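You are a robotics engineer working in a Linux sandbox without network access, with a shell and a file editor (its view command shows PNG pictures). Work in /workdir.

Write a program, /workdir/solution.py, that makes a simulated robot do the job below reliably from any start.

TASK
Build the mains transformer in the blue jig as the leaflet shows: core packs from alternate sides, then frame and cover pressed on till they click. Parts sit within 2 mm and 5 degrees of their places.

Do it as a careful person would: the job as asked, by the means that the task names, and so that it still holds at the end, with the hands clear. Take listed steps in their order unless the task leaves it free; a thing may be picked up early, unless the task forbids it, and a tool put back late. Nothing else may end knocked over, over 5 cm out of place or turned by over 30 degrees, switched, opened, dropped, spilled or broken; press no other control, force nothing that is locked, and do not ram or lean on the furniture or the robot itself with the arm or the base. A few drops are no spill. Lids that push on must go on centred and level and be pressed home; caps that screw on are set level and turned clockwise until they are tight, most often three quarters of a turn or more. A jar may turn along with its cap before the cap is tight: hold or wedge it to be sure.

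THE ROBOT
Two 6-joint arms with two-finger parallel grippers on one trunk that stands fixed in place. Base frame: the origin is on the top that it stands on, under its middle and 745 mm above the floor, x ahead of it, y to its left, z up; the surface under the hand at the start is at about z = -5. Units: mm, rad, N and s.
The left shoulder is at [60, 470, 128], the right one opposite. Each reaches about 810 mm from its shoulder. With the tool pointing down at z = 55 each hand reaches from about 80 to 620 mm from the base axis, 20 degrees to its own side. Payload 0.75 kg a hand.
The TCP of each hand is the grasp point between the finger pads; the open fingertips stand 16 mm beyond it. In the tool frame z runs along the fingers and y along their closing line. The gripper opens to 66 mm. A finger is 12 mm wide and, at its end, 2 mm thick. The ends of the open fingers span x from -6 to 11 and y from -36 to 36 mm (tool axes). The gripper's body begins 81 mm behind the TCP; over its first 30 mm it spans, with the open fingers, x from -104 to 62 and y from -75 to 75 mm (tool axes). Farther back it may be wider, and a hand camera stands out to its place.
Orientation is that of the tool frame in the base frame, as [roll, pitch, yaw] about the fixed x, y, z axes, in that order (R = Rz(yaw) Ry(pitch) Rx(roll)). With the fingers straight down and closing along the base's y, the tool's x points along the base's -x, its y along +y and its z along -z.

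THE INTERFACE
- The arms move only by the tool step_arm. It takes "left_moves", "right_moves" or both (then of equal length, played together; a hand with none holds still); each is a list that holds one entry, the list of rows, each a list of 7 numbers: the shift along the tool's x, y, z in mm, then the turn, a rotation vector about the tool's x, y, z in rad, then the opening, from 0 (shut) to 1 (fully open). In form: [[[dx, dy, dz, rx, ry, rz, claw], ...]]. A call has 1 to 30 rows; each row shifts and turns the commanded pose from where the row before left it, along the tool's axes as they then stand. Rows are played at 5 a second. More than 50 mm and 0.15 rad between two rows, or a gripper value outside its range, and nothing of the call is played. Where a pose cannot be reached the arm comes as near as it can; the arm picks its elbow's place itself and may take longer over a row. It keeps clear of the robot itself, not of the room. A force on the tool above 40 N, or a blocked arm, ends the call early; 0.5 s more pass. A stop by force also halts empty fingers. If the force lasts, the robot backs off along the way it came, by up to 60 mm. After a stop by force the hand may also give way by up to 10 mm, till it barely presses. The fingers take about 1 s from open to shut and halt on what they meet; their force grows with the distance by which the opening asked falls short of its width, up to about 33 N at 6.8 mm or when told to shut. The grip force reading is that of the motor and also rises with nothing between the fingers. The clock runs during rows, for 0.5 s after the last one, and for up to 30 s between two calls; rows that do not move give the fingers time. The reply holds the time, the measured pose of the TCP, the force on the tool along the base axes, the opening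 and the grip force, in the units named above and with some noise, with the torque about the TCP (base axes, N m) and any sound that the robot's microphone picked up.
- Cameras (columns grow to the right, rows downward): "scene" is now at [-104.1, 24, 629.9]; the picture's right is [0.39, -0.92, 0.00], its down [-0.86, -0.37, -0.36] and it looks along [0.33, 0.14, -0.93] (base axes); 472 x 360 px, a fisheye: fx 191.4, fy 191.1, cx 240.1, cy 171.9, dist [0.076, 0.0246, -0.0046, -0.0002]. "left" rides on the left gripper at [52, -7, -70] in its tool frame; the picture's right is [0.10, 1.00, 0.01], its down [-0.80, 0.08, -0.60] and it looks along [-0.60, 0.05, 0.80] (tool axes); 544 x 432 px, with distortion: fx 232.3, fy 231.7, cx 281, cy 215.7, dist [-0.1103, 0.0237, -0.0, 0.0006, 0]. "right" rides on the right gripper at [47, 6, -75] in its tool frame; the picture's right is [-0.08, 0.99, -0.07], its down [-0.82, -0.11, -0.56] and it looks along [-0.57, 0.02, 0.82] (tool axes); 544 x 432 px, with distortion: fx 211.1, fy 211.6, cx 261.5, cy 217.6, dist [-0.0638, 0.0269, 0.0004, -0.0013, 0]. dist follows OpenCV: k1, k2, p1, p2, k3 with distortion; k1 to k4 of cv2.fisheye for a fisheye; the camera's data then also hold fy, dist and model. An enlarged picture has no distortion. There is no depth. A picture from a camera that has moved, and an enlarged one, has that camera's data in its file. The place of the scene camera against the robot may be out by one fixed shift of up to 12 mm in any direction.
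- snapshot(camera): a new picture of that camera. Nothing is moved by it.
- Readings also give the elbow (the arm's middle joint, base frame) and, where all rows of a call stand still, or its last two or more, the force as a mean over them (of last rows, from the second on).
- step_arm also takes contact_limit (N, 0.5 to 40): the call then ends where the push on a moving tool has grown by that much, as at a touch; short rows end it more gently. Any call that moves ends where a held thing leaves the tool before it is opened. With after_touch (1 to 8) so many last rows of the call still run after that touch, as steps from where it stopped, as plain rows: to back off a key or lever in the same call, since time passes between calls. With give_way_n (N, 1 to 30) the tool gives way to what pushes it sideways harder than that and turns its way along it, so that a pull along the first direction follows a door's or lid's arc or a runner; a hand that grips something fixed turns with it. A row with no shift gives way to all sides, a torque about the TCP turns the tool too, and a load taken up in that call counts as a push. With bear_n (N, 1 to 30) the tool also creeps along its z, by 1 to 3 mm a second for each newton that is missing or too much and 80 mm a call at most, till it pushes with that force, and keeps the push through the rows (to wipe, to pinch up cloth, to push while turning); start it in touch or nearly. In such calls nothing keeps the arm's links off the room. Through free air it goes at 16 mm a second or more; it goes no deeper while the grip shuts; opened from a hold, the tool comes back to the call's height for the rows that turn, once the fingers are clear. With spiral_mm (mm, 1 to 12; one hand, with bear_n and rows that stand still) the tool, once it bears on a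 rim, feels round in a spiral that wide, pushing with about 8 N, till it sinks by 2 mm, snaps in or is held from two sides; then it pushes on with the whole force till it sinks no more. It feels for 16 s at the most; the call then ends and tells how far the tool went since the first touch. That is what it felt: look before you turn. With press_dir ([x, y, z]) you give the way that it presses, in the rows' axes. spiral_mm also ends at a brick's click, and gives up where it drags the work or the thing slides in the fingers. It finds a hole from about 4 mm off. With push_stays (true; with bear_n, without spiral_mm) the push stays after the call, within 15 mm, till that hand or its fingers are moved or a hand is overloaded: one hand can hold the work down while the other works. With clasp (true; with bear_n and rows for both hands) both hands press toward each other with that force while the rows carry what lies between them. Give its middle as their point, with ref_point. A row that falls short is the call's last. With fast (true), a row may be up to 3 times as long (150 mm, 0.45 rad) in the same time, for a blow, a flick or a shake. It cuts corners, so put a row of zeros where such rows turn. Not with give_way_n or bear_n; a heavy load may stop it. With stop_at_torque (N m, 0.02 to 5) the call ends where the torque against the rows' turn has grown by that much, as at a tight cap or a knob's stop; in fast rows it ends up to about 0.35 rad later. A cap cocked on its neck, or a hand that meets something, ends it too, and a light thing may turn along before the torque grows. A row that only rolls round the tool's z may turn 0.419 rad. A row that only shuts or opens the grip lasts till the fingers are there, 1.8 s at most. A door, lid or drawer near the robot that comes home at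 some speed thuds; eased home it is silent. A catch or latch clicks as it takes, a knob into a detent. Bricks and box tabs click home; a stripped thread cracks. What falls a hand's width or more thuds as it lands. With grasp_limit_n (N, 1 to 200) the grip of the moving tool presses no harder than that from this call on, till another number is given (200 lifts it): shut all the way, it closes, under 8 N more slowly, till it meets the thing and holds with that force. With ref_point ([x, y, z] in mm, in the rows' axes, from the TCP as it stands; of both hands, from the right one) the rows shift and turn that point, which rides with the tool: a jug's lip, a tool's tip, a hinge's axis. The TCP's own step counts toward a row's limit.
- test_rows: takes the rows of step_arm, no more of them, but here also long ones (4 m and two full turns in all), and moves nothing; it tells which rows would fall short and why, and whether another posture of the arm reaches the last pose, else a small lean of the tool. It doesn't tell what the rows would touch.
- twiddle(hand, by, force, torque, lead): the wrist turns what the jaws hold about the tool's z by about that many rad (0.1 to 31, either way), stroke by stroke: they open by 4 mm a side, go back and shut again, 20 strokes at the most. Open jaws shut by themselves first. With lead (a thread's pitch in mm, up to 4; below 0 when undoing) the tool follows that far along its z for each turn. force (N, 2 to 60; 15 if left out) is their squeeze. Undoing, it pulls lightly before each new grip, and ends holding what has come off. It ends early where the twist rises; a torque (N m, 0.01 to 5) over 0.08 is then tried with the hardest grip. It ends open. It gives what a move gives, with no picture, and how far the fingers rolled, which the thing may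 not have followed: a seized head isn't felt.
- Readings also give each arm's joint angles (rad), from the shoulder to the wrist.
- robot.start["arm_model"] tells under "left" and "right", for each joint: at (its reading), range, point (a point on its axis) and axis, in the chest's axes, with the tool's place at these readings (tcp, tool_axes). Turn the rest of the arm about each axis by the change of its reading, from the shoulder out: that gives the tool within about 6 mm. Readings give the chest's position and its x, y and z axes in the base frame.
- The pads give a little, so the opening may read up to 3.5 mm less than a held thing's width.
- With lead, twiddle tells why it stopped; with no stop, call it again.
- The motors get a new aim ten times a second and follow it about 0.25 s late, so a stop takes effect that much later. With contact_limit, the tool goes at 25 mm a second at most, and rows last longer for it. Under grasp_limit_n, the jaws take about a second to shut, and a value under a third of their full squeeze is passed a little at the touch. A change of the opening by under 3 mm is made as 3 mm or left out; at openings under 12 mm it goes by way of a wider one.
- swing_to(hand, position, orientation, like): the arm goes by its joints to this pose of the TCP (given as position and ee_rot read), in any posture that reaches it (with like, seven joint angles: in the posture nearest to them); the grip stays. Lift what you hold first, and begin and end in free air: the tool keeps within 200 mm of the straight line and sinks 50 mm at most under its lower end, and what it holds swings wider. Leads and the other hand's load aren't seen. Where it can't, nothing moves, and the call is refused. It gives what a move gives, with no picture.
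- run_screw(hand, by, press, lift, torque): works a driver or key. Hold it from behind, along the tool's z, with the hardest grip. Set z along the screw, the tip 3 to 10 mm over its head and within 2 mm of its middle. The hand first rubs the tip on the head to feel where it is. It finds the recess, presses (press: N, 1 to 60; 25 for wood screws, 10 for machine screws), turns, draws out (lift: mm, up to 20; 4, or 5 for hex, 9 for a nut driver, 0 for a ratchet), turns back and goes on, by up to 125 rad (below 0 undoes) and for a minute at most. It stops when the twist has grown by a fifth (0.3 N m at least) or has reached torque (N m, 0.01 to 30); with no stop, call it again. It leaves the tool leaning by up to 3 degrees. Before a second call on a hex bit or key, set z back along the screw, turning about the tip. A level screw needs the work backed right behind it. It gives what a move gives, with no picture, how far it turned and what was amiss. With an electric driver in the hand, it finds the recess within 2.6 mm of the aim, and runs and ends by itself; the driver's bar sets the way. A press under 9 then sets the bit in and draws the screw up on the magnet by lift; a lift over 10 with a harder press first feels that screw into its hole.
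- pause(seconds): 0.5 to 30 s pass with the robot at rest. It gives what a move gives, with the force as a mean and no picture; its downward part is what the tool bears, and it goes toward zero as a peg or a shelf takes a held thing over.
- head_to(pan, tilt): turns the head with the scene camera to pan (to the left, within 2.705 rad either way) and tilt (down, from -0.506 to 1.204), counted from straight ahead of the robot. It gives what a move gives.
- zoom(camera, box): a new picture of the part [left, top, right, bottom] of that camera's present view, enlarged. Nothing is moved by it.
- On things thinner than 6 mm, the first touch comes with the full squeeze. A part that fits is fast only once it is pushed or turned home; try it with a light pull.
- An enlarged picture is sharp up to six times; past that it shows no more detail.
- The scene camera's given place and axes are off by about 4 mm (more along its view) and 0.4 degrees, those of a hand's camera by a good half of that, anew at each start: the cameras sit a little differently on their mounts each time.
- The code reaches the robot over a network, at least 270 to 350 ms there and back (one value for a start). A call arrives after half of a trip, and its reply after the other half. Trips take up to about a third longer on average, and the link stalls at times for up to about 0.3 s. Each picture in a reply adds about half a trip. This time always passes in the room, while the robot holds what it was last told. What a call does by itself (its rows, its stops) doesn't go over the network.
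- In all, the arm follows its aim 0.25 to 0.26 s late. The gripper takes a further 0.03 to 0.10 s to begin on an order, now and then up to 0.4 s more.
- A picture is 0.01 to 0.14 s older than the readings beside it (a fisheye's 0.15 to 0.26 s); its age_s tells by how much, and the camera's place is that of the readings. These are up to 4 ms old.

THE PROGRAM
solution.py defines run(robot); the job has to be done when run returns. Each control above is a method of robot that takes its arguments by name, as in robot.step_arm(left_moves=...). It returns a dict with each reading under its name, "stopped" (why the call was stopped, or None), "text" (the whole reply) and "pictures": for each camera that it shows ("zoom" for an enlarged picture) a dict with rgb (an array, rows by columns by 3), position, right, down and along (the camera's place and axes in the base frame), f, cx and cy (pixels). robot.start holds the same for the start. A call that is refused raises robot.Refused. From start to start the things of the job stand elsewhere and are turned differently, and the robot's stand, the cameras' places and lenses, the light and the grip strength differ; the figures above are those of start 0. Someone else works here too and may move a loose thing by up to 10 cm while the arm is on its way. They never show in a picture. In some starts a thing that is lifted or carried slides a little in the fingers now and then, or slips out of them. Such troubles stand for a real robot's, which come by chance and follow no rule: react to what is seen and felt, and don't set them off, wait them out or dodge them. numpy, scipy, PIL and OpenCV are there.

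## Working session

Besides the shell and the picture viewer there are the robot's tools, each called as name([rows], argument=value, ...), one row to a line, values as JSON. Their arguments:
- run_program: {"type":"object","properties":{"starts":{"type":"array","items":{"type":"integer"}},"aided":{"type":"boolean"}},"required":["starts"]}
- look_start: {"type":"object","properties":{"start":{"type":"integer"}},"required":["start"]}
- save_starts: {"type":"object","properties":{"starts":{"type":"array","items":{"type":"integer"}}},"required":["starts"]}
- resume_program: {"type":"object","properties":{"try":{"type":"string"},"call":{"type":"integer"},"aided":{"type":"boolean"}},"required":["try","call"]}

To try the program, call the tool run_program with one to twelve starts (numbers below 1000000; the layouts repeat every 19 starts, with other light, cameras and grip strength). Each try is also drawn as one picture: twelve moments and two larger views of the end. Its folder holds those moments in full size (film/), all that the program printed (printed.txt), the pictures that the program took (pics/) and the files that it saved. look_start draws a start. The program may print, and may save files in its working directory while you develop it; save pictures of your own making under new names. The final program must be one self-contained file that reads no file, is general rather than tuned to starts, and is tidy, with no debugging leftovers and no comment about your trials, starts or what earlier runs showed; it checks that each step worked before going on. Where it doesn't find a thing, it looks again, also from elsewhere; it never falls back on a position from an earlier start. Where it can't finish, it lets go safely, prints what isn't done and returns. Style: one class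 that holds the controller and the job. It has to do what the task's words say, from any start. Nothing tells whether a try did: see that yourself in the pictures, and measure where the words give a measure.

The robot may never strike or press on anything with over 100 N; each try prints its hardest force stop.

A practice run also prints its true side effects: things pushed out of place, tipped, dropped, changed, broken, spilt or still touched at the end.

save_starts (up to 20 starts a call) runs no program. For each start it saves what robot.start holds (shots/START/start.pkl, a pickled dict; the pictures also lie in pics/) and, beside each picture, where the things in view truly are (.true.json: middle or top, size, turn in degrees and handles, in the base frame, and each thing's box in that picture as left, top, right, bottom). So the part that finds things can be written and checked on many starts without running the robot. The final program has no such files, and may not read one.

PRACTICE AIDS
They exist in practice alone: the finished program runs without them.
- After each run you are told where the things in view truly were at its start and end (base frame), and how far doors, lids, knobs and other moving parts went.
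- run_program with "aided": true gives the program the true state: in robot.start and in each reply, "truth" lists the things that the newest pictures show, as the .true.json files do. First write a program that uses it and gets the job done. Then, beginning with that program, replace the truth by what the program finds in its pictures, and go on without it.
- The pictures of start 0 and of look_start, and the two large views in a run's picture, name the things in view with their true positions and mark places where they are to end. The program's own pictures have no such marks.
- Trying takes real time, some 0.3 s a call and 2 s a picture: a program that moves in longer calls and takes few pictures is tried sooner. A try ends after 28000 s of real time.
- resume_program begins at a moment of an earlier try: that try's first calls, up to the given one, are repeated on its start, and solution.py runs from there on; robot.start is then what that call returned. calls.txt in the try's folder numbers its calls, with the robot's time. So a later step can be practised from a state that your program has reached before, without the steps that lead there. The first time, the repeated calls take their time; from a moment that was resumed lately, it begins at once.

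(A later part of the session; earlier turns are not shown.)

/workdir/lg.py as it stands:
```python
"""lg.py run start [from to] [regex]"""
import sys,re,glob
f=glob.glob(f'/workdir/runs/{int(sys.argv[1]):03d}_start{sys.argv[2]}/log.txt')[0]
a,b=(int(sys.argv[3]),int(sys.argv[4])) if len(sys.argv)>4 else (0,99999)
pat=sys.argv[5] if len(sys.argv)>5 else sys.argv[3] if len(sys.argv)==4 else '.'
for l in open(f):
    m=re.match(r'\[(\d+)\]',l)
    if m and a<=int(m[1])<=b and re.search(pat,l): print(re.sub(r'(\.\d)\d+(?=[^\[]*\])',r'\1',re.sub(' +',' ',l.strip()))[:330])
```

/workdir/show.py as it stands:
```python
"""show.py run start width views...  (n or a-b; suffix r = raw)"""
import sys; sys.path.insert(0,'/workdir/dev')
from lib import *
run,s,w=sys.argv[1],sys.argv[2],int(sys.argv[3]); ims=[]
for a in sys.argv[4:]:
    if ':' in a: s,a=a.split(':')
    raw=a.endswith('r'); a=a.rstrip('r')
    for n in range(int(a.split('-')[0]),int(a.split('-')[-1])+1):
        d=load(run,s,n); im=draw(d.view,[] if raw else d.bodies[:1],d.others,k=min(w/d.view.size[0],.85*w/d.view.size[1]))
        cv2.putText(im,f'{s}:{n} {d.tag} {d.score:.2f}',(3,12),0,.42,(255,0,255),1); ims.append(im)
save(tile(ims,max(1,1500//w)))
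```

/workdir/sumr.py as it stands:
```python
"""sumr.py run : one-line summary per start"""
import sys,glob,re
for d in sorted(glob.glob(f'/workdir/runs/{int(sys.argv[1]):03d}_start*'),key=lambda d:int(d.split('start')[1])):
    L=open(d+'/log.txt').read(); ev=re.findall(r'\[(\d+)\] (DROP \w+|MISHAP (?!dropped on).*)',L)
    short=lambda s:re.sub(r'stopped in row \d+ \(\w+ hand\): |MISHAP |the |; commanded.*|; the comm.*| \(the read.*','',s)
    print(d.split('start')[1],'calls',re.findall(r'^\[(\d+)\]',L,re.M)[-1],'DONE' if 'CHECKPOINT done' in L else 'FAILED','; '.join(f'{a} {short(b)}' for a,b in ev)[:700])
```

run_program(starts=[67,68,69,70,71,72,73,74,75,76,77,78], aided=true)

```text
start 67: the program ran to its end; ended at 10501 s after 2320 calls; force stops 0; side effects: none; picture: runs/042_start67/film.png
truly, at the start (base frame, mm): mains coil middle [177.0, 154.0, 21.0], turned 106.0 degrees; e-shaped core pack middle [-87.0, -244.0, 9.0], turned 46.0 degrees; straight core pack middle [247.0, -12.0, 9.0], turned 139.0 degrees; e-shaped core pack middle [-29.0, -184.0, 9.0], turned 46.0 degrees; straight core pack middle [315.0, 55.0, 9.0], turned -120.0 degrees; e-shaped core pack middle [-143.0, -187.0, 9.0], turned 82.0 degrees; straight core pack middle [211.0, 18.0, 9.0], turned 65.0 degrees; e-shaped core pack middle [-108.0, -110.0, 9.0], turned -85.0 degrees; straight core pack middle [260.0, 93.0, 9.0], turned 139.0 degrees; clamp frame middle [364.0, -50.0, 10.0], turned 118.0 degrees; terminal cover middle [258.0, 195.0, -1.0], turned 140.0 degrees; short pack rest middle [253.0, 40.0, -2.0], turned 49.0 degrees
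truly, at the end (base frame, mm): 
Mishap in step 1: dropped on purpose.
Mishap in step 2: dropped on purpose.
Mishap in step 5: dropped on purpose.
Mishap in step 7: stopped in row 13 (right hand): the held thing left the tool; the commanded pose is now the measured one.
Mishap in step 10: dropped on purpose.
Mishap in step 10: the fingers did not close on the frame.
Mishap in step 10: the fingers did not close on the frame.
Mishap in step 10: the fingers did not close on the frame.
Mishap in step 10: the fingers did not close on the frame.
Mishap in step 10: no hand can take the frame.
Mishap in step 10: the fingers did not close on the frame.
Mishap in step 10: no hand can take the frame.
Mishap in step 10: no hand can take the frame.
Mishap in step 10: no hand can take the frame.
Mishap in step 10: stopped in row 28 (left hand): the arm was blocked (hand on something outside); the commanded pose is now the measured one.
Mishap in step 10: there is no free way for the arm.
Mishap in step 10: there is no free way for the arm.
Stopped, as too many tries have failed.  Not done: frame, cover.

start 68: the program ran to its end; ended at 2739 s after 1199 calls; force stops 0; side effects: none; picture: runs/042_start68/film.png
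truly, at the start (base frame, mm): mains coil middle [282.0, 81.0, 23.0], turned 26.0 degrees; e-shaped core pack middle [42.0, -344.0, 13.0], turned 78.0 degrees; straight core pack middle [60.0, 175.0, 13.0], turned 20.0 degrees; e-shaped core pack middle [60.0, -256.0, 13.0], turned 78.0 degrees; straight core pack middle [105.0, 257.0, 13.0], turned 145.0 degrees; e-shaped core pack middle [-50.0, -325.0, 13.0], turned 78.0 degrees; straight core pack middle [7.0, 219.0, 13.0], turned 145.0 degrees; e-shaped core pack middle [-32.0, -238.0, 13.0], turned 78.0 degrees; straight core pack middle [57.0, 291.0, 13.0], turned 145.0 degrees; clamp frame middle [308.0, -66.0, 13.0], turned -176.0 degrees; terminal cover middle [172.0, 97.0, 3.0], turned -129.0 degrees; short pack rest middle [56.0, 238.0, 3.0], turned 55.0 degrees
truly, at the end (base frame, mm): mains coil middle [149.0, -83.0, 43.0], turned -96.0 degrees; e-shaped core pack middle [149.0, -78.0, 51.0], turned -97.0 degrees; straight core pack middle [147.0, -100.0, 51.0], turned 83.0 degrees; e-shaped core pack middle [149.0, -87.0, 44.0], turned 83.0 degrees; e-shaped core pack middle [149.0, -78.0, 36.0], turned -97.0 degrees; straight core pack middle [151.0, -66.0, 44.0], turned -97.0 degrees; clamp frame middle [149.0, -83.0, 41.0], turned -97.0 degrees; terminal cover middle [149.0, -83.0, 71.0], turned -97.0 degrees
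Mishap in step 1: dropped on purpose.
Mishap in step 1: stopped in row 10 (left hand): the held thing left the tool; the commanded pose is now the measured one.
Mishap in step 7: dropped on purpose.
Mishap in step 8: dropped on purpose.
Mishap in step 10: dropped on purpose.
Mishap in step 10: stopped in row 7 (right hand): the held thing left the tool; the commanded pose is now the measured one.
Mishap in step 11: dropped on purpose.
The transformer is built; the frame and the cover have clicked.

start 69: the program ran to its end; ended at 7917 s after 2115 calls; force stops 0; side effects: none; picture: runs/042_start69/film.png
truly, at the start (base frame, mm): mains coil middle [333.0, 210.0, 25.0], turned -122.0 degrees; e-shaped core pack middle [132.0, -299.0, 13.0], turned -128.0 degrees; straight core pack middle [156.0, 174.0, 13.0], turned -179.0 degrees; e-shaped core pack middle [155.0, -213.0, 13.0], turned 75.0 degrees; straight core pack middle [155.0, 259.0, 13.0], turned -179.0 degrees; e-shaped core pack middle [69.0, -275.0, 13.0], turned -18.0 degrees; straight core pack middle [88.0, 169.0, 13.0], turned -32.0 degrees; e-shaped core pack middle [68.0, -198.0, 13.0], turned -122.0 degrees; straight core pack middle [98.0, 258.0, 13.0], turned -179.0 degrees; clamp frame middle [227.0, 18.0, 14.0], turned -10.0 degrees; terminal cover middle [225.0, 442.0, 3.0], turned -164.0 degrees; short pack rest middle [127.0, 216.0, 2.0], turned 91.0 degrees; long pack rest middle [98.0, -245.0, 2.0], turned 75.0 degrees
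truly, at the end (base frame, mm): mains coil middle [99.0, 24.0, 47.0], turned -105.0 degrees; e-shaped core pack middle [206.0, -13.0, 22.0], turned 165.0 degrees; e-shaped core pack middle [98.0, 19.0, 48.0], turned 76.0 degrees; straight core pack middle [94.0, 2.0, 39.0], turned -107.0 degrees; straight core pack middle [103.0, 42.0, 48.0], turned 76.0 degrees; clamp frame middle [241.0, 25.0, 14.0], turned -9.0 degrees; terminal cover middle [225.0, 442.0, 3.0], turned -164.0 degrees; long pack rest middle [98.0, -246.0, 2.0], turned 75.0 degrees
Mishap in step 1: dropped on purpose.
Mishap in step 8: dropped on purpose.
Stopped, as too many tries have failed.  Not done: E pack, I pack, frame, cover.

start 70: the program ran to its end; ended at 3767 s after 1646 calls; force stops 0; side effects: ei i0 was dropped, not set down; picture: runs/042_start70/film.png
truly, at the start (base frame, mm): mains coil middle [152.0, -140.0, 19.0], turned -115.0 degrees; e-shaped core pack middle [-44.0, -331.0, 8.0], turned 53.0 degrees; straight core pack middle [154.0, 22.0, 8.0], turned 133.0 degrees; e-shaped core pack middle [8.0, -262.0, 8.0], turned -158.0 degrees; straight core pack middle [220.0, 82.0, 8.0], turned 133.0 degrees; e-shaped core pack middle [-102.0, -287.0, 8.0], turned -143.0 degrees; straight core pack middle [114.0, 66.0, 8.0], turned 133.0 degrees; e-shaped core pack middle [-70.0, -209.0, 8.0], turned -90.0 degrees; straight core pack middle [179.0, 126.0, 8.0], turned 133.0 degrees; clamp frame middle [347.0, 42.0, 8.0], turned -61.0 degrees; terminal cover middle [251.0, 230.0, -2.0], turned -46.0 degrees; short pack rest middle [167.0, 74.0, -3.0], turned 43.0 degrees
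truly, at the end (base frame, mm): mains coil middle [82.0, -89.0, 40.0], turned 44.0 degrees; e-shaped core pack middle [42.0, -133.0, 25.0], turned 43.0 degrees; straight core pack middle [147.0, 3.0, 7.0], turned -137.0 degrees; e-shaped core pack middle [114.0, -58.0, 29.0], turned -135.0 degrees; straight core pack middle [69.0, -101.0, 41.0], turned 44.0 degrees; e-shaped core pack middle [75.0, -96.0, 25.0], turned 46.0 degrees; straight core pack middle [102.0, -70.0, 25.0], turned -135.0 degrees; e-shaped core pack middle [77.0, -94.0, 33.0], turned 44.0 degrees; straight core pack middle [69.0, -100.0, 49.0], turned 44.0 degrees; clamp frame middle [347.0, 42.0, 8.0], turned -61.0 degrees; terminal cover middle [251.0, 230.0, -2.0], turned -46.0 degrees
Mishap in step 1: dropped on purpose.
Mishap in step 3: dropped on purpose.
Mishap in step 6: dropped on purpose.
Mishap in step 9: the I pack does not sit in its place.
Mishap in step 9: the I pack does not sit in its place.
Mishap in step 9: the fingers did not close on the I pack.
Mishap in step 9: the fingers did not close on the I pack.
Mishap in step 9: the I pack does not sit in its place.
Mishap in step 9: the I pack does not sit in its place.
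Mishap in step 9: the I pack does not sit in its place.
Mishap in step 9: the I pack does not sit in its place.
Mishap in step 9: the I pack does not sit in its place.
Mishap in step 9: the I pack does not sit in its place.
Mishap in step 9: the I pack does not sit in its place.
Mishap in step 9: the I pack does not sit in its place.
Stopped, as too many tries have failed.  Not done: I pack, frame, cover.

start 71: the program ran to its end; ended at 1861 s after 870 calls; force stops 0; side effects: none; picture: runs/042_start71/film.png
truly, at the start (base frame, mm): mains coil middle [103.0, -195.0, 27.0], turned -75.0 degrees; e-shaped core pack middle [-167.0, -257.0, 16.0], turned 44.0 degrees; straight core pack middle [268.0, 4.0, 15.0], turned 148.0 degrees; e-shaped core pack middle [-103.0, -196.0, 16.0], turned -136.0 degrees; straight core pack middle [329.0, 68.0, 15.0], turned 27.0 degrees; e-shaped core pack middle [-238.0, -178.0, 16.0], turned 46.0 degrees; straight core pack middle [221.0, 33.0, 15.0], turned 148.0 degrees; e-shaped core pack middle [-166.0, -129.0, 16.0], turned 44.0 degrees; straight core pack middle [270.0, 98.0, 15.0], turned 154.0 degrees; clamp frame middle [187.0, 108.0, 16.0], turned -43.0 degrees; terminal cover middle [289.0, 200.0, 6.0], turned 70.0 degrees; short pack rest middle [267.0, 54.0, 5.0], turned 58.0 degrees
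truly, at the end (base frame, mm): mains coil middle [35.0, -107.0, 49.0], turned -127.0 degrees; straight core pack middle [46.0, -92.0, 33.0], turned -127.0 degrees; e-shaped core pack middle [38.0, -103.0, 58.0], turned -127.0 degrees; straight core pack middle [24.0, -121.0, 41.0], turned -127.0 degrees; straight core pack middle [23.0, -121.0, 58.0], turned -127.0 degrees; straight core pack middle [47.0, -92.0, 49.0], turned -127.0 degrees; clamp frame middle [35.0, -107.0, 47.0], turned 53.0 degrees; terminal cover middle [35.0, -107.0, 79.0], turned 53.0 degrees
Mishap in step 1: dropped on purpose.
Mishap in step 2: dropped on purpose.
Mishap in step 5: dropped on purpose.
Mishap in step 9: stopped in row 17 (right hand): the held thing left the tool; the commanded pose is now the measured one.
Mishap in step 10: dropped on purpose.
Mishap in step 11: dropped on purpose.
The transformer is built; the frame and the cover have clicked.

start 72: the program ran to its end; ended at 2720 s after 1170 calls; force stops 0; side effects: none; picture: runs/042_start72/film.png
truly, at the start (base frame, mm): mains coil middle [227.0, 75.0, 25.0], turned 95.0 degrees; e-shaped core pack middle [183.0, 349.0, 14.0], turned -160.0 degrees; straight core pack middle [80.0, -243.0, 14.0], turned -138.0 degrees; e-shaped core pack middle [104.0, 320.0, 14.0], turned -160.0 degrees; straight core pack middle [159.0, -251.0, 14.0], turned 76.0 degrees; e-shaped core pack middle [212.0, 266.0, 14.0], turned -160.0 degrees; straight core pack middle [90.0, -176.0, 14.0], turned 76.0 degrees; e-shaped core pack middle [133.0, 238.0, 14.0], turned -160.0 degrees; straight core pack middle [173.0, -197.0, 14.0], turned 76.0 degrees; clamp frame middle [209.0, -55.0, 14.0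], turned 111.0 degrees; terminal cover middle [105.0, 153.0, 4.0], turned -104.0 degrees; long pack rest middle [160.0, 294.0, 3.0], turned -160.0 degrees; short pack rest middle [125.0, -214.0, 3.0], turned -14.0 degrees
truly, at the end (base frame, mm): mains coil middle [127.0, -8.0, 47.0], turned -93.0 degrees; e-shaped core pack middle [127.0, -13.0, 47.0], turned 87.0 degrees; e-shaped core pack middle [127.0, -3.0, 55.0], turned -93.0 degrees; e-shaped core pack middle [127.0, -13.0, 31.0], turned 88.0 degrees; e-shaped core pack middle [127.0, -3.0, 39.0], turned -93.0 degrees; clamp frame middle [127.0, -8.0, 45.0], turned -93.0 degrees; terminal cover middle [127.0, -8.0, 77.0], turned 87.0 degrees; long pack rest middle [160.0, 294.0, 3.0], turned -160.0 degrees
Mishap in step 1: dropped on purpose.
Mishap in step 4: dropped on purpose.
Mishap in step 5: dropped on purpose.
Mishap in step 10: dropped on purpose.
Mishap in step 11: dropped on purpose.
Mishap in step 11: a pose was out of reach.
The transformer is built; the frame and the cover have clicked.

start 73: the program ran to its end; ended at 2333 s after 1025 calls; force stops 0; side effects: none; picture: runs/042_start73/film.png
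truly, at the start (base frame, mm): mains coil middle [172.0, -187.0, 17.0], turned 173.0 degrees; e-shaped core pack middle [-131.0, -292.0, 8.0], turned -117.0 degrees; straight core pack middle [325.0, 118.0, 8.0], turned 144.0 degrees; e-shaped core pack middle [-57.0, -228.0, 8.0], turned 134.0 degrees; straight core pack middle [377.0, 190.0, 8.0], turned 144.0 degrees; e-shaped core pack middle [-189.0, -256.0, 8.0], turned 61.0 degrees; straight core pack middle [277.0, 153.0, 8.0], turned 144.0 degrees; e-shaped core pack middle [-160.0, -182.0, 8.0], turned -120.0 degrees; straight core pack middle [330.0, 225.0, 8.0], turned 144.0 degrees; clamp frame middle [199.0, 109.0, 7.0], turned 147.0 degrees; terminal cover middle [113.0, 49.0, -2.0], turned 116.0 degrees; short pack rest middle [327.0, 171.0, -3.0], turned 54.0 degrees
truly, at the end (base frame, mm): mains coil middle [98.0, -86.0, 37.0], turned 50.0 degrees; e-shaped core pack middle [95.0, -89.0, 37.0], turned 49.0 degrees; straight core pack middle [87.0, -99.0, 45.0], turned 50.0 degrees; e-shaped core pack middle [100.0, -83.0, 30.0], turned -131.0 degrees; straight core pack middle [109.0, -74.0, 22.0], turned 50.0 degrees; e-shaped core pack middle [95.0, -90.0, 22.0], turned 50.0 degrees; straight core pack middle [109.0, -72.0, 37.0], turned 49.0 degrees; e-shaped core pack middle [101.0, -83.0, 45.0], turned -130.0 degrees; straight core pack middle [86.0, -99.0, 30.0], turned -131.0 degrees; clamp frame middle [98.0, -86.0, 35.0], turned -131.0 degrees; terminal cover middle [98.0, -86.0, 65.0], turned -130.0 degrees; short pack rest middle [327.0, 171.0, -3.0], turned 54.0 degrees
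Mishap in step 1: dropped on purpose.
Mishap in step 2: dropped on purpose.
Mishap in step 7: dropped on purpose.
Mishap in step 10: dropped on purpose.
Mishap in step 11: dropped on purpose.
The transformer is built; the frame and the cover have clicked.

start 74: the program ran to its end; ended at 9828 s after 2486 calls; force stops 1, the hardest at 57 N; side effects: none; picture: runs/042_start74/film.png
truly, at the start (base frame, mm): mains coil middle [380.0, -76.0, 25.0], turned 86.0 degrees; e-shaped core pack middle [-7.0, -332.0, 14.0], turned -68.0 degrees; straight core pack middle [154.0, 70.0, 14.0], turned 135.0 degrees; e-shaped core pack middle [17.0, -244.0, 14.0], turned -153.0 degrees; straight core pack middle [217.0, 132.0, 14.0], turned 135.0 degrees; e-shaped core pack middle [-109.0, -294.0, 14.0], turned 71.0 degrees; straight core pack middle [112.0, 112.0, 14.0], turned 135.0 degrees; e-shaped core pack middle [-81.0, -211.0, 14.0], turned 71.0 degrees; straight core pack middle [175.0, 174.0, 14.0], turned 135.0 degrees; clamp frame middle [342.0, 118.0, 14.0], turned -94.0 degrees; terminal cover middle [92.0, -10.0, 4.0], turned 135.0 degrees; short pack rest middle [164.0, 122.0, 3.0], turned 45.0 degrees
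truly, at the end (base frame, mm): mains coil middle [104.0, -142.0, 47.0], turned -123.0 degrees; e-shaped core pack middle [-36.0, -70.0, 15.0], turned -119.0 degrees; straight core pack middle [212.0, -247.0, 1.0], turned -43.0 degrees; e-shaped core pack middle [101.0, -146.0, 31.0], turned 58.0 degrees; straight core pack middle [114.0, -126.0, 48.0], turned 57.0 degrees; e-shaped core pack middle [106.0, -138.0, 39.0], turned -123.0 degrees; straight core pack middle [114.0, -125.0, 31.0], turned 58.0 degrees; e-shaped core pack middle [102.0, -146.0, 48.0], turned 57.0 degrees; clamp frame middle [342.0, 118.0, 14.0], turned -94.0 degrees; terminal cover middle [92.0, -10.0, 4.0], turned 135.0 degrees
Mishap in step 1: dropped on purpose.
Mishap in step 3: dropped on purpose.
Mishap in step 5: the I pack would not go home.
Mishap in step 8: dropped on purpose.
Mishap in step 8: stopped in row 30 (left hand): the force on the tool passed its limit at 57 N (the readings are from after the stop); the commanded pose is now the measured one.
Mishap in step 8: stopped in row 21 (left hand): the arm was blocked (hand on something outside); the commanded pose is now the measured one.
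Mishap in step 8: no hand can take the E pack.
Mishap in step 8: stopped in row 16 (left hand): the arm was blocked (hand on something outside); the commanded pose is now the measured one.
Mishap in step 8: no hand can take the E pack.
Stopped, as too many tries have failed.  Not done: E pack, I pack, frame, cover.

start 75: the program ran to its end; ended at 1963 s after 919 calls; force stops 0; side effects: none; picture: runs/042_start75/film.png
truly, at the start (base frame, mm): mains coil middle [19.0, -202.0, 24.0], turned 129.0 degrees; e-shaped core pack middle [-78.0, -308.0, 14.0], turned 59.0 degrees; straight core pack middle [251.0, 6.0, 15.0], turned 127.0 degrees; e-shaped core pack middle [-32.0, -232.0, 14.0], turned 59.0 degrees; straight core pack middle [320.0, 57.0, 15.0], turned 127.0 degrees; e-shaped core pack middle [-158.0, -260.0, 14.0], turned 59.0 degrees; straight core pack middle [224.0, 32.0, 15.0], turned -62.0 degrees; e-shaped core pack middle [-102.0, -195.0, 14.0], turned -130.0 degrees; straight core pack middle [282.0, 118.0, 15.0], turned 45.0 degrees; clamp frame middle [97.0, 115.0, 14.0], turned -161.0 degrees; terminal cover middle [75.0, 303.0, 4.0], turned 118.0 degrees; short pack rest middle [268.0, 55.0, 4.0], turned 37.0 degrees
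truly, at the end (base frame, mm): mains coil middle [118.0, -81.0, 45.0], turned 52.0 degrees; e-shaped core pack middle [121.0, -78.0, 53.0], turned -128.0 degrees; straight core pack middle [107.0, -94.0, 38.0], turned 52.0 degrees; e-shaped core pack middle [116.0, -85.0, 45.0], turned 52.0 degrees; straight core pack middle [108.0, -96.0, 53.0], turned 52.0 degrees; e-shaped core pack middle [116.0, -85.0, 30.0], turned 52.0 degrees; straight core pack middle [129.0, -67.0, 30.0], turned 52.0 degrees; e-shaped core pack middle [121.0, -77.0, 38.0], turned -128.0 degrees; straight core pack middle [129.0, -67.0, 45.0], turned -128.0 degrees; clamp frame middle [118.0, -81.0, 43.0], turned 52.0 degrees; terminal cover middle [118.0, -81.0, 74.0], turned -128.0 degrees
Mishap in step 1: dropped on purpose.
Mishap in step 2: dropped on purpose.
Mishap in step 7: dropped on purpose.
Mishap in step 10: dropped on purpose.
Mishap in step 11: dropped on purpose.
The transformer is built; the frame and the cover have clicked.

start 76: the program ran to its end; ended at 1952 s after 892 calls; force stops 0; side effects: none; picture: runs/042_start76/film.png
truly, at the start (base frame, mm): mains coil middle [337.0, 232.0, 23.0], turned 157.0 degrees; e-shaped core pack middle [-100.0, -210.0, 13.0], turned 28.0 degrees; straight core pack middle [241.0, 66.0, 13.0], turned 152.0 degrees; e-shaped core pack middle [-21.0, -169.0, 13.0], turned 28.0 degrees; straight core pack middle [306.0, 115.0, 13.0], turned 123.0 degrees; e-shaped core pack middle [-143.0, -128.0, 13.0], turned 28.0 degrees; straight core pack middle [200.0, 116.0, 13.0], turned 123.0 degrees; e-shaped core pack middle [-75.0, -79.0, 13.0], turned -104.0 degrees; straight core pack middle [282.0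, 155.0, 13.0], turned -83.0 degrees; clamp frame middle [125.0, -189.0, 13.0], turned 32.0 degrees; terminal cover middle [243.0, 409.0, 3.0], turned 55.0 degrees; short pack rest middle [253.0, 116.0, 2.0], turned 33.0 degrees
truly, at the end (base frame, mm): mains coil middle [109.0, -24.0, 45.0], turned 45.0 degrees; e-shaped core pack middle [113.0, -21.0, 53.0], turned -135.0 degrees; straight core pack middle [122.0, -12.0, 45.0], turned -135.0 degrees; straight core pack middle [123.0, -12.0, 29.0], turned 45.0 degrees; straight core pack middle [96.0, -36.0, 53.0], turned 45.0 degrees; clamp frame middle [109.0, -24.0, 43.0], turned -135.0 degrees; terminal cover middle [109.0, -24.0, 74.0], turned -135.0 degrees
Mishap in step 1: dropped on purpose.
Mishap in step 3: dropped on purpose.
Mishap in step 6: dropped on purpose.
Mishap in step 10: dropped on purpose.
Mishap in step 11: dropped on purpose.
The transformer is built; the frame and the cover have clicked.

start 77: the program ran to its end; ended at 2407 s after 1009 calls; force stops 0; side effects: none; picture: runs/042_start77/film.png
truly, at the start (base frame, mm): mains coil middle [265.0, 99.0, 29.0], turned 98.0 degrees; e-shaped core pack middle [96.0, 307.0, 18.0], turned -179.0 degrees; straight core pack middle [64.0, -188.0, 17.0], turned 55.0 degrees; e-shaped core pack middle [20.0, 302.0, 18.0], turned 3.0 degrees; straight core pack middle [138.0, -239.0, 17.0], turned 55.0 degrees; e-shaped core pack middle [92.0, 222.0, 18.0], turned -141.0 degrees; straight core pack middle [88.0, -146.0, 17.0], turned -80.0 degrees; e-shaped core pack middle [11.0, 215.0, 18.0], turned -50.0 degrees; straight core pack middle [162.0, -199.0, 17.0], turned -51.0 degrees; clamp frame middle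 [176.0, 298.0, 19.0], turned 99.0 degrees; terminal cover middle [231.0, -1.0, 8.0], turned -41.0 degrees; short pack rest middle [118.0, -189.0, 6.0], turned -35.0 degrees; long pack rest middle [55.0, 261.0, 7.0], turned -179.0 degrees
truly, at the end (base frame, mm): mains coil middle [100.0, 45.0, 52.0], turned 91.0 degrees; e-shaped core pack middle [101.0, 40.0, 53.0], turned 92.0 degrees; straight core pack middle [100.0, 64.0, 53.0], turned -88.0 degrees; e-shaped core pack middle [100.0, 50.0, 61.0], turned -88.0 degrees; e-shaped core pack middle [101.0, 40.0, 36.0], turned 92.0 degrees; e-shaped core pack middle [100.0, 49.0, 44.0], turned -88.0 degrees; straight core pack middle [101.0, 26.0, 61.0], turned 92.0 degrees; clamp frame middle [100.0, 45.0, 50.0], turned 91.0 degrees; terminal cover middle [100.0, 45.0, 84.0], turned -89.0 degrees
Mishap in step 1: dropped on purpose.
Mishap in step 2: dropped on purpose.
Mishap in step 7: dropped on purpose.
Mishap in step 7: the fingers did not close on the I pack.
Mishap in step 10: dropped on purpose.
Mishap in step 11: dropped on purpose.
The transformer is built; the frame and the cover have clicked.

start 78: the program ran to its end; ended at 3168 s after 1219 calls; force stops 0; side effects: none; picture: runs/042_start78/film.png
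truly, at the start (base frame, mm): mains coil middle [21.0, 337.0, 27.0], turned -144.0 degrees; e-shaped core pack middle [-17.0, -263.0, 16.0], turned 58.0 degrees; straight core pack middle [344.0, 81.0, 16.0], turned 144.0 degrees; e-shaped core pack middle [5.0, -174.0, 16.0], turned 64.0 degrees; straight core pack middle [405.0, 151.0, 16.0], turned 55.0 degrees; e-shaped core pack middle [-113.0, -211.0, 16.0], turned 64.0 degrees; straight core pack middle [305.0, 117.0, 16.0], turned -93.0 degrees; e-shaped core pack middle [-84.0, -139.0, 16.0], turned -32.0 degrees; straight core pack middle [348.0, 188.0, 16.0], turned 144.0 degrees; clamp frame middle [122.0, 307.0, 17.0], turned 51.0 degrees; terminal cover middle [303.0, 21.0, 7.0], turned 55.0 degrees; short pack rest middle [346.0, 134.0, 6.0], turned 54.0 degrees
truly, at the end (base frame, mm): mains coil middle [114.0, -58.0, 48.0], turned 60.0 degrees; e-shaped core pack middle [116.0, -55.0, 57.0], turned -119.0 degrees; straight core pack middle [122.0, -43.0, 49.0], turned 60.0 degrees; straight core pack middle [123.0, -43.0, 33.0], turned 60.0 degrees; straight core pack middle [104.0, -74.0, 41.0], turned -120.0 degrees; clamp frame middle [114.0, -58.0, 46.0], turned -120.0 degrees; terminal cover middle [114.0, -58.0, 77.0], turned -120.0 degrees
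Mishap in step 1: dropped on purpose.
Mishap in step 2: stopped in row 7 (right hand): the held thing left the tool; the commanded pose is now the measured one.
Mishap in step 3: dropped on purpose.
Mishap in step 4: stopped in row 6 (right hand): the held thing left the tool; the commanded pose is now the measured one.
Mishap in step 4: stopped in row 8 (right hand): the held thing left the tool; the commanded pose is now the measured one.
Mishap in step 8: dropped on purpose.
Mishap in step 10: dropped on purpose.
Mishap in step 11: dropped on purpose.
The transformer is built; the frame and the cover have clicked.
```

```bash
cd /workdir && python sumr.py 42 | grep FAILED; python lg.py 42 70 'TRUE|pinched|thread|MISHAP' | head -30 | cut -c1-230
```

```text
67 calls 2318 FAILED 98 DROP coil; 166 DROP E; 337 DROP I; 486 held thing left tool; 716 DROP frame; 883 fingers did not close on frame; 897 fingers did not close on frame; 910 fingers did not close on frame; 924 fingers did not close on frame; 969 no hand can take frame; 980 fingers did not close on frame; 992 no hand can take frame; 1000 no hand can take frame; 1061 no hand can take frame; 1661 arm was blocked (hand on something outside); 2317 there is no free way for arm; 2318 there is no free way for arm
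69 calls 2113 FAILED 95 DROP coil; 579 DROP E
70 calls 1644 FAILED 82 DROP coil; 222 DROP I; 457 DROP E; 952 I pack does not sit in its place; 1061 I pack does not sit in its place; 1082 fingers did not close on I pack; 1109 fingers did not close on I pack; 1216 I pack does not sit in its place; 1276 I pack does not sit in its place; 1336 I pack does not sit in its place; 1398 I pack does not sit in its place; 1459 I pack does not sit in its place; 1519 I pack does not sit in its place; 1576 I pack does not sit in its place; 1635 I pack does not sit in its place
74 calls 2484 FAILED 93 DROP coil; 243 DROP I; 439 I pack would not go home; 605 DROP E; 1315 force on tool passed its limit at 57 N; 1662 arm was blocked (hand on something outside); 1737 no hand can take E pack; 2091 arm was blocked (hand on something outside); 2362 no hand can take E pack
[84] MISHAP dropped on purpose
[155] TRUE ma 82,-89,40 y44 t0
[192] thread True 3.082 [-1.1 0.8 -0.1 0.1 0.0 0.0]
[207] TRUE ma 82,-89,40 y44 t0 | e- 79,-92,25 y43 t0
[224] MISHAP dropped on purpose
[329] pinched 44.018 [-0.0 0.1 1.1]
[337] TRUE ma 82,-89,40 y44 t0 | e- 79,-92,25 y44 t0 | st 95,-76,25 y-136 t0
[369] thread True 3.062 [-1.2 -0.1 0.5 -0.0 -0.0 0.1]
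[386] TRUE ma 82,-90,40 y44 t0 | e- 86,-86,33 y-136 t0 | e- 79,-92,25 y44 t0 | st 95,-76,25 y-136 t0
[435] pinched 44.043 [0.2 0.9 1.1]
[443] TRUE ma 82,-90,40 y43 t0 | e- 85,-87,33 y-137 t0 | st 69,-103,33 y-137 t0 | e- 79,-93,25 y43 t0 | st 95,-76,25 y-136 t0
[459] MISHAP dropped on purpose
[507] thread True 5.138 [ 0.7 0.2 0.3 -0.0 -0.0 0.1]
[525] TRUE ma 82,-90,40 y44 t0 | e- 79,-93,41 y44 t0 | e- 85,-87,33 y-137 t0 | st 69,-103,33 y-137 t0
[587] pinched 44.048 [ 0.2 -0.3 0.6 ]
[595] TRUE ma 82,-90,40 y43 t0 | e- 79,-93,41 y43 t0 | e- 85,-87,33 y-137 t0 | st 69,-103,33 y-137 t0 | e- 79,-92,25 y43 t0 | st 95,-76,25 y-136 t0 | st 94,-77,41 y43 t0
[668] thread True 4.635 [ 0.4 0.6 -0.0 0.1 -0.1 -0.0]
[684] TRUE ma 82,-90,40 y44 t0 | e- 79,-93,41 y44 t0 | e- 85,-87,33 y-136 t0 | st 69,-103,33 y-137 t0 | st 95,-76,25 y-136 t0 | e- 86,-87,49 y-137 t0 | st 95,-77,41 y43 t0
[947] pinched 25.302 [-0.3 0.3 -0.5]
[952] TRUE ma 83,-89,40 y43 t0 | e- 114,-57,29 y-135 t15 | st 58,-115,25 y-134 t0 | e- 75,-97,25 y46 t0 | st 102,-70,25 y-135 t0 | e- 77,-95,33 y44 t0
[952] MISHAP the I pack does not sit in its place
[1056] pinched 25.290 [-0.0 0.2 0.3]
[1061] TRUE ma 83,-89,40 y44 t0 | e- 114,-57,29 y-135 t15 | st 69,-101,41 y43 t0 | e- 75,-97,25 y45 t0 | st 102,-70,25 y-135 t0 | e- 78,-95,33 y43 t0
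[1061] MISHAP the I pack does not sit in its place
[1082] MISHAP the fingers did not close on the I pack
[1109] MISHAP the fingers did not close on the I pack
[1211] pinched 34.421 [3.4 2.5 0.8]
[1216] TRUE ma 83,-89,40 y44 t0 | e- 114,-57,29 y-135 t15 | st 69,-101,41 y43 t0 | e- 75,-97,25 y45 t0 | st 102,-70,25 y-135 t0 | e- 78,-94,33 y44 t0 | st 69,-101,49 y44 t180
[1216] MISHAP the I pack does not sit in its place
[1271] pinched 34.444 [3.6 2.4 0.9]
```

```bash
cd /workdir && python lg.py 42 70 684 950 'plan|found|scan|TXT|berth|closed|slide|seen|RESULT' | cut -c1-140 | awk '/scan/{printf "%s:%s ", $2,$4; next}{print}'; python lg.py 42 70 0 300 'found|DROP|plan|scan 0.[5-9]'| cut -c1-120
```

```text
[684] RESULT 7 E pack [-0.2 0.4 0.0 0.0 0.2 -0.2]
V202:0.572 V203:0.788 V204:0.700 V205:0.898 [699] found I pack 0.835 [ 43.6 137.8 13.2 ] -118.840 [0.0 0.6 0.7]
[699] plan 6.395 left [ 45.7 136.5 10.0] [-0. -0.8 0.5] 23 [285. -35. -9.0]
V207:0.766 V208:0.756 V209:0.631 V210:0.687 V211:0.728 V212:0.478 V213:0.508 V214:0.741 V215:0.364 V216:0.174 V217:0.539 V218:0.799 V219:0.364 V220:0 V221:0.433 V222:0.452 [744] found I pack 0.799 [155.1 2.5 9.3] 157.476 [-0. -0. 1.]
[744] plan 2.300 right [155.1 2.5 5.3] [-0.9 0. -0.3] 18 None
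[748] plan 8.715 right [150.4 3.8 -6. ] [-0.9 0. -0.2 ] 52 None
V227:0.808 V228:0.745 V229:0.882 [766] found I pack 0.811 [49.6 34.6 1.2] -79.971 [-0.0 0.7 0.7 ]
[766] plan 12.869 right [46.9 34.0 4.0] [ 0. 0.3 -0.9] 32 [ 212.1 -102.1 18.7]
V231:0.598 V232:0.806 V233:0.692 V234:0.876 V235:0.883 V236:0.468 V237:0.495 V238:0.721 V239:0.311 V240:0.319 V241:0.643 V242:0.789 V243:0.381 V244:0 V245:0.437 V246:0.411 [815] found I pack 0.789 [155.1 2.4 9.6] 157.489 [-0. 0. 1.]
[815] plan 2.299 right [155.1 2.4 5.6] [-0.9 0. -0.3] 18 None
V248:0.820 V249:0.747 V250:0.853 V251:0.855 [834] found I pack 0.750 [100.5 -74.5 51.4] 42.548 [0. 0. 1.]
[834] plan 7.094 right [100.5 -74.5 47.4] [-1. 0. -0.] 73 None
V253:0.822 V254:0.715 V255:0.855 V256:0.811 [856] found I pack 0.811 [ 99.8 -75.9 72.2] 42.553 [0.0 0.3 0.9]
[856] plan 3.080 right [ 98.9 -74.8 68.5] [-1. 0. -0.] 61 [ 170.5 -180.7 -7.9]
[873] closed 53.800 53.774 28.000 [ 1.5 -0.4 0.5]
[876] berth 11.116 [ 170.5 -180.7 -3.9] [0. 0. 1.]
[883] plan 0.123 right [ 170.6 -180.8 -7.4] [-1. 0. -0.] 20 None
[894] closed 53.000 53.794 28.500 [-0.5 0.4 0.3]
[915] slide 0.000 [-4.5 -0.6 2.3 0.2 -0.7 0.0] [-0.6, 3.2, -3.9]
[916] slide 0.200 [-1.3 -0.6 1.0 0.0 0.0 -0.0] [-0.5, -6.9, -2.7]
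[917] slide 0.440 [-0.4 -0.3 1.1 0.1 -0.2 0.0] [-0.5, 2.3, -3.3]
[927] seen [-0.1 -0.9 0.9 0.0 0.2 0.2]
[933] RESULT 0 coil [ 0.9 -0.5 -0.0 -0.2 -0.5 -0.4]
[36] V9 scan 0.901
[37] V10 scan 0.820
[40] V11 scan 0.886
[43] V12 scan 0.877
[48] V15 scan 0.969
[51] V16 scan 0.977
[59] found cover 0.977 [260.6 232.2 -1.9] 133.700 [-0. 0. 1.]
[59] found frame 0.891 [355.2 42.7 8.5] 118.658 [-0. -0. 1.]
[59] found E pack 0.886 [ 14.2 -262.6 8.4] -158.311 [ 0. -0. 1.]
[59] found E pack 0.820 [ -96.4 -287.7 8.4] -142.171 [-0. -0. 1.]
[59] found E pack 0.775 [ -37.4 -331.1 8.4] 52.430 [-0. 0. 1.]
[59] found coil 0.747 [ 158.5 -140.8 17.3] 65.940 [0. 0. 1.]
[59] found E pack 0.680 [ -63.6 -210. 8.4] -89.771 [ 0. -0. 1.]
[59] found I pack 0.799 [229.1 82.9 8.4] 132.488 [-0. 0. 1.]
[59] found I pack 0.784 [162.8 21.3 8.4] 132.614 [ 0. -0. 1.]
[59] found I pack 0.776 [188.5 126.8 8.4] 134.612 [ 0. -0. 1.]
[59] found I pack 0.707 [122.3 65.1 8.4] 134.995 [-0. -0. 1.]
[62] V21 scan 0.855
[62] found E pack 0.855 [ -67.9 -205.7 8.4] -90.364 [0. 0. 1.]
[62] found E pack 0.832 [-100.9 -283.8 8.4] -143.387 [0. 0. 1.]
[62] found E pack 0.822 [ 10.3 -259.7 8.4] -158.866 [0. 0. 1.]
[62] found E pack 0.751 [ -42.7 -327.9 8.4] 52.263 [-0. 0. 1.]
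[62] V22 scan 0.645
[62] found long rest 0.645 [ -53.0 -267.4 -2.3] 51.914 [-0. 0. 1.]
[66] V23 scan 0.940
[66] found I pack 0.940 [223.4 82.5 8.4] 131.945 [-0. 0. 1.]
[66] found I pack 0.896 [157.4 22.9 8.4] 131.995 [-0. -0. 1.]
[66] found I pack 0.737 [184.5 126.4 8.4] 133.275 [ 0. -0. 1.]
[66] found I pack 0.716 [117.6 66.9 8.4] 131.655 [0. 0. 1.]
[66] V24 scan 0.726
[66] found short rest 0.726 [170.4 75.1 -2.2] 41.915 [-0. -0. 1.]
[68] plan 0.200 right [ 158.5 -140.8 -9.0] [-0. 1. -0.] 26 None
[82] DROP coil 6 11
[90] V28 scan 0.784
[90] found coil 0.784 [ 157.5 -164.6 -1.8] -12.924 [-1. -0. -0.]
[90] plan 4.915 right [ 131.8 -158.7 -1.8] [ 0.6 -0. 0.7] 41 [ 285. -105. -9.0]
[119] plan 0.000 right [ 215.7 -243.7 -9.2] [-0. 1. -0.] 29 None
[155] plan 0.060 right [-100.9 -283.8 4.4] [-1. 0. -0.] 117 None
[207] plan 0.048 right [157.4 22.9 4.4] [-1. 0. -0.] 51 None
[222] DROP I pack 7 26
[230] V66 scan 0.859
[232] V67 scan 0.918
[236] V68 scan 0.788
[236] found I pack 0.661 [153.4 3.6 5.5] 159.981 [-0.0 -0.1 0.9]
[236] plan 4.962 right [153.7 4.0 1.5] [ 0. 1. -0.] 40 [285. -35. -9.0]
[240] plan 11.782 right [154.0 6.3 -7.3] [ 0. 1. -0.1] 38 [285. -35. -9.0]
[254] V76 scan 0.880
[256] V77 scan 0.922
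[260] V78 scan 0.931
[260] found I pack 0.801 [ 65.5 -75.7 37.0] 134.087 [0. 0. 1.]
[260] plan 0.602 right [ 65.5 -75.7 33.0] [-0.9 0. 0.2 ] 8 None
[270] V80 scan 0.938
[274] V81 scan 0.886
[277] V82 scan 0.792
[280] V83 scan 0.756
[280] plan 0.041 right [117.6 66.9 4.4] [-1. 0. -0.] 32 None
```

```bash
cd /workdir && python lg.py 42 70 236 270 'V' | cut -c1-100;  python lg.py 42 70 744 760 'V' | cut -c1-100; python show.py 42 70 430 68 69 75 78 205 223 226 229 256
```

```text
[236] V68 scan 0.788
[240] V69 match I pack 0.903 [ 0.9 3.4 -14.3 6.3 -1.9 -0.4 ]
[240] V70 match I pack 0.838 [ 0.0 0.0 -1.5 3.9 -1.2 0.1 ]
[240] V71 match I pack 0.735 [ 0.2 1.2 2.8 12.0 -5.1 0.2 ]
[244] V72 match I pack 0.951 [ 0.1 0.1 -3.9 4.7 -1.9 0.3]
[244] V73 match I pack 0.930 [ 0.1 0.0 -0.3 3.0 -1.9 0.1 ]
[244] V74 match I pack 0.818 [-0.1 0.2 -0.4 -1.5 -4.0 0.1]
[248] V75 match I pack 0.526 [-0.8 -3.3 1.8 3.8 -1.8 0.6]
[254] V76 scan 0.880
[256] V77 scan 0.922
[260] V78 scan 0.931
[266] V79 match I pack 0.353 [ 0.8 23.5 6.0 0.0 0.0 -0.9]
[270] V80 scan 0.938
[744] V222 scan 0.452
[748] V223 match I pack 0.646 [-10.0 2.6 -17.0 0.1 0.0 8.1]
[748] V224 match I pack 0.633 [-2.0 -0.5 -1.4 0.0 -0.1 1.2]
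[748] V225 match I pack 0.590 [ 1.4 -0.5 1.8 0.1 0.1 1.3]
[752] V226 match I pack 0.517 [ -7.0 1.9 -12.5 -0.0 -0.0 0.0]
[758] V227 scan 0.808
```

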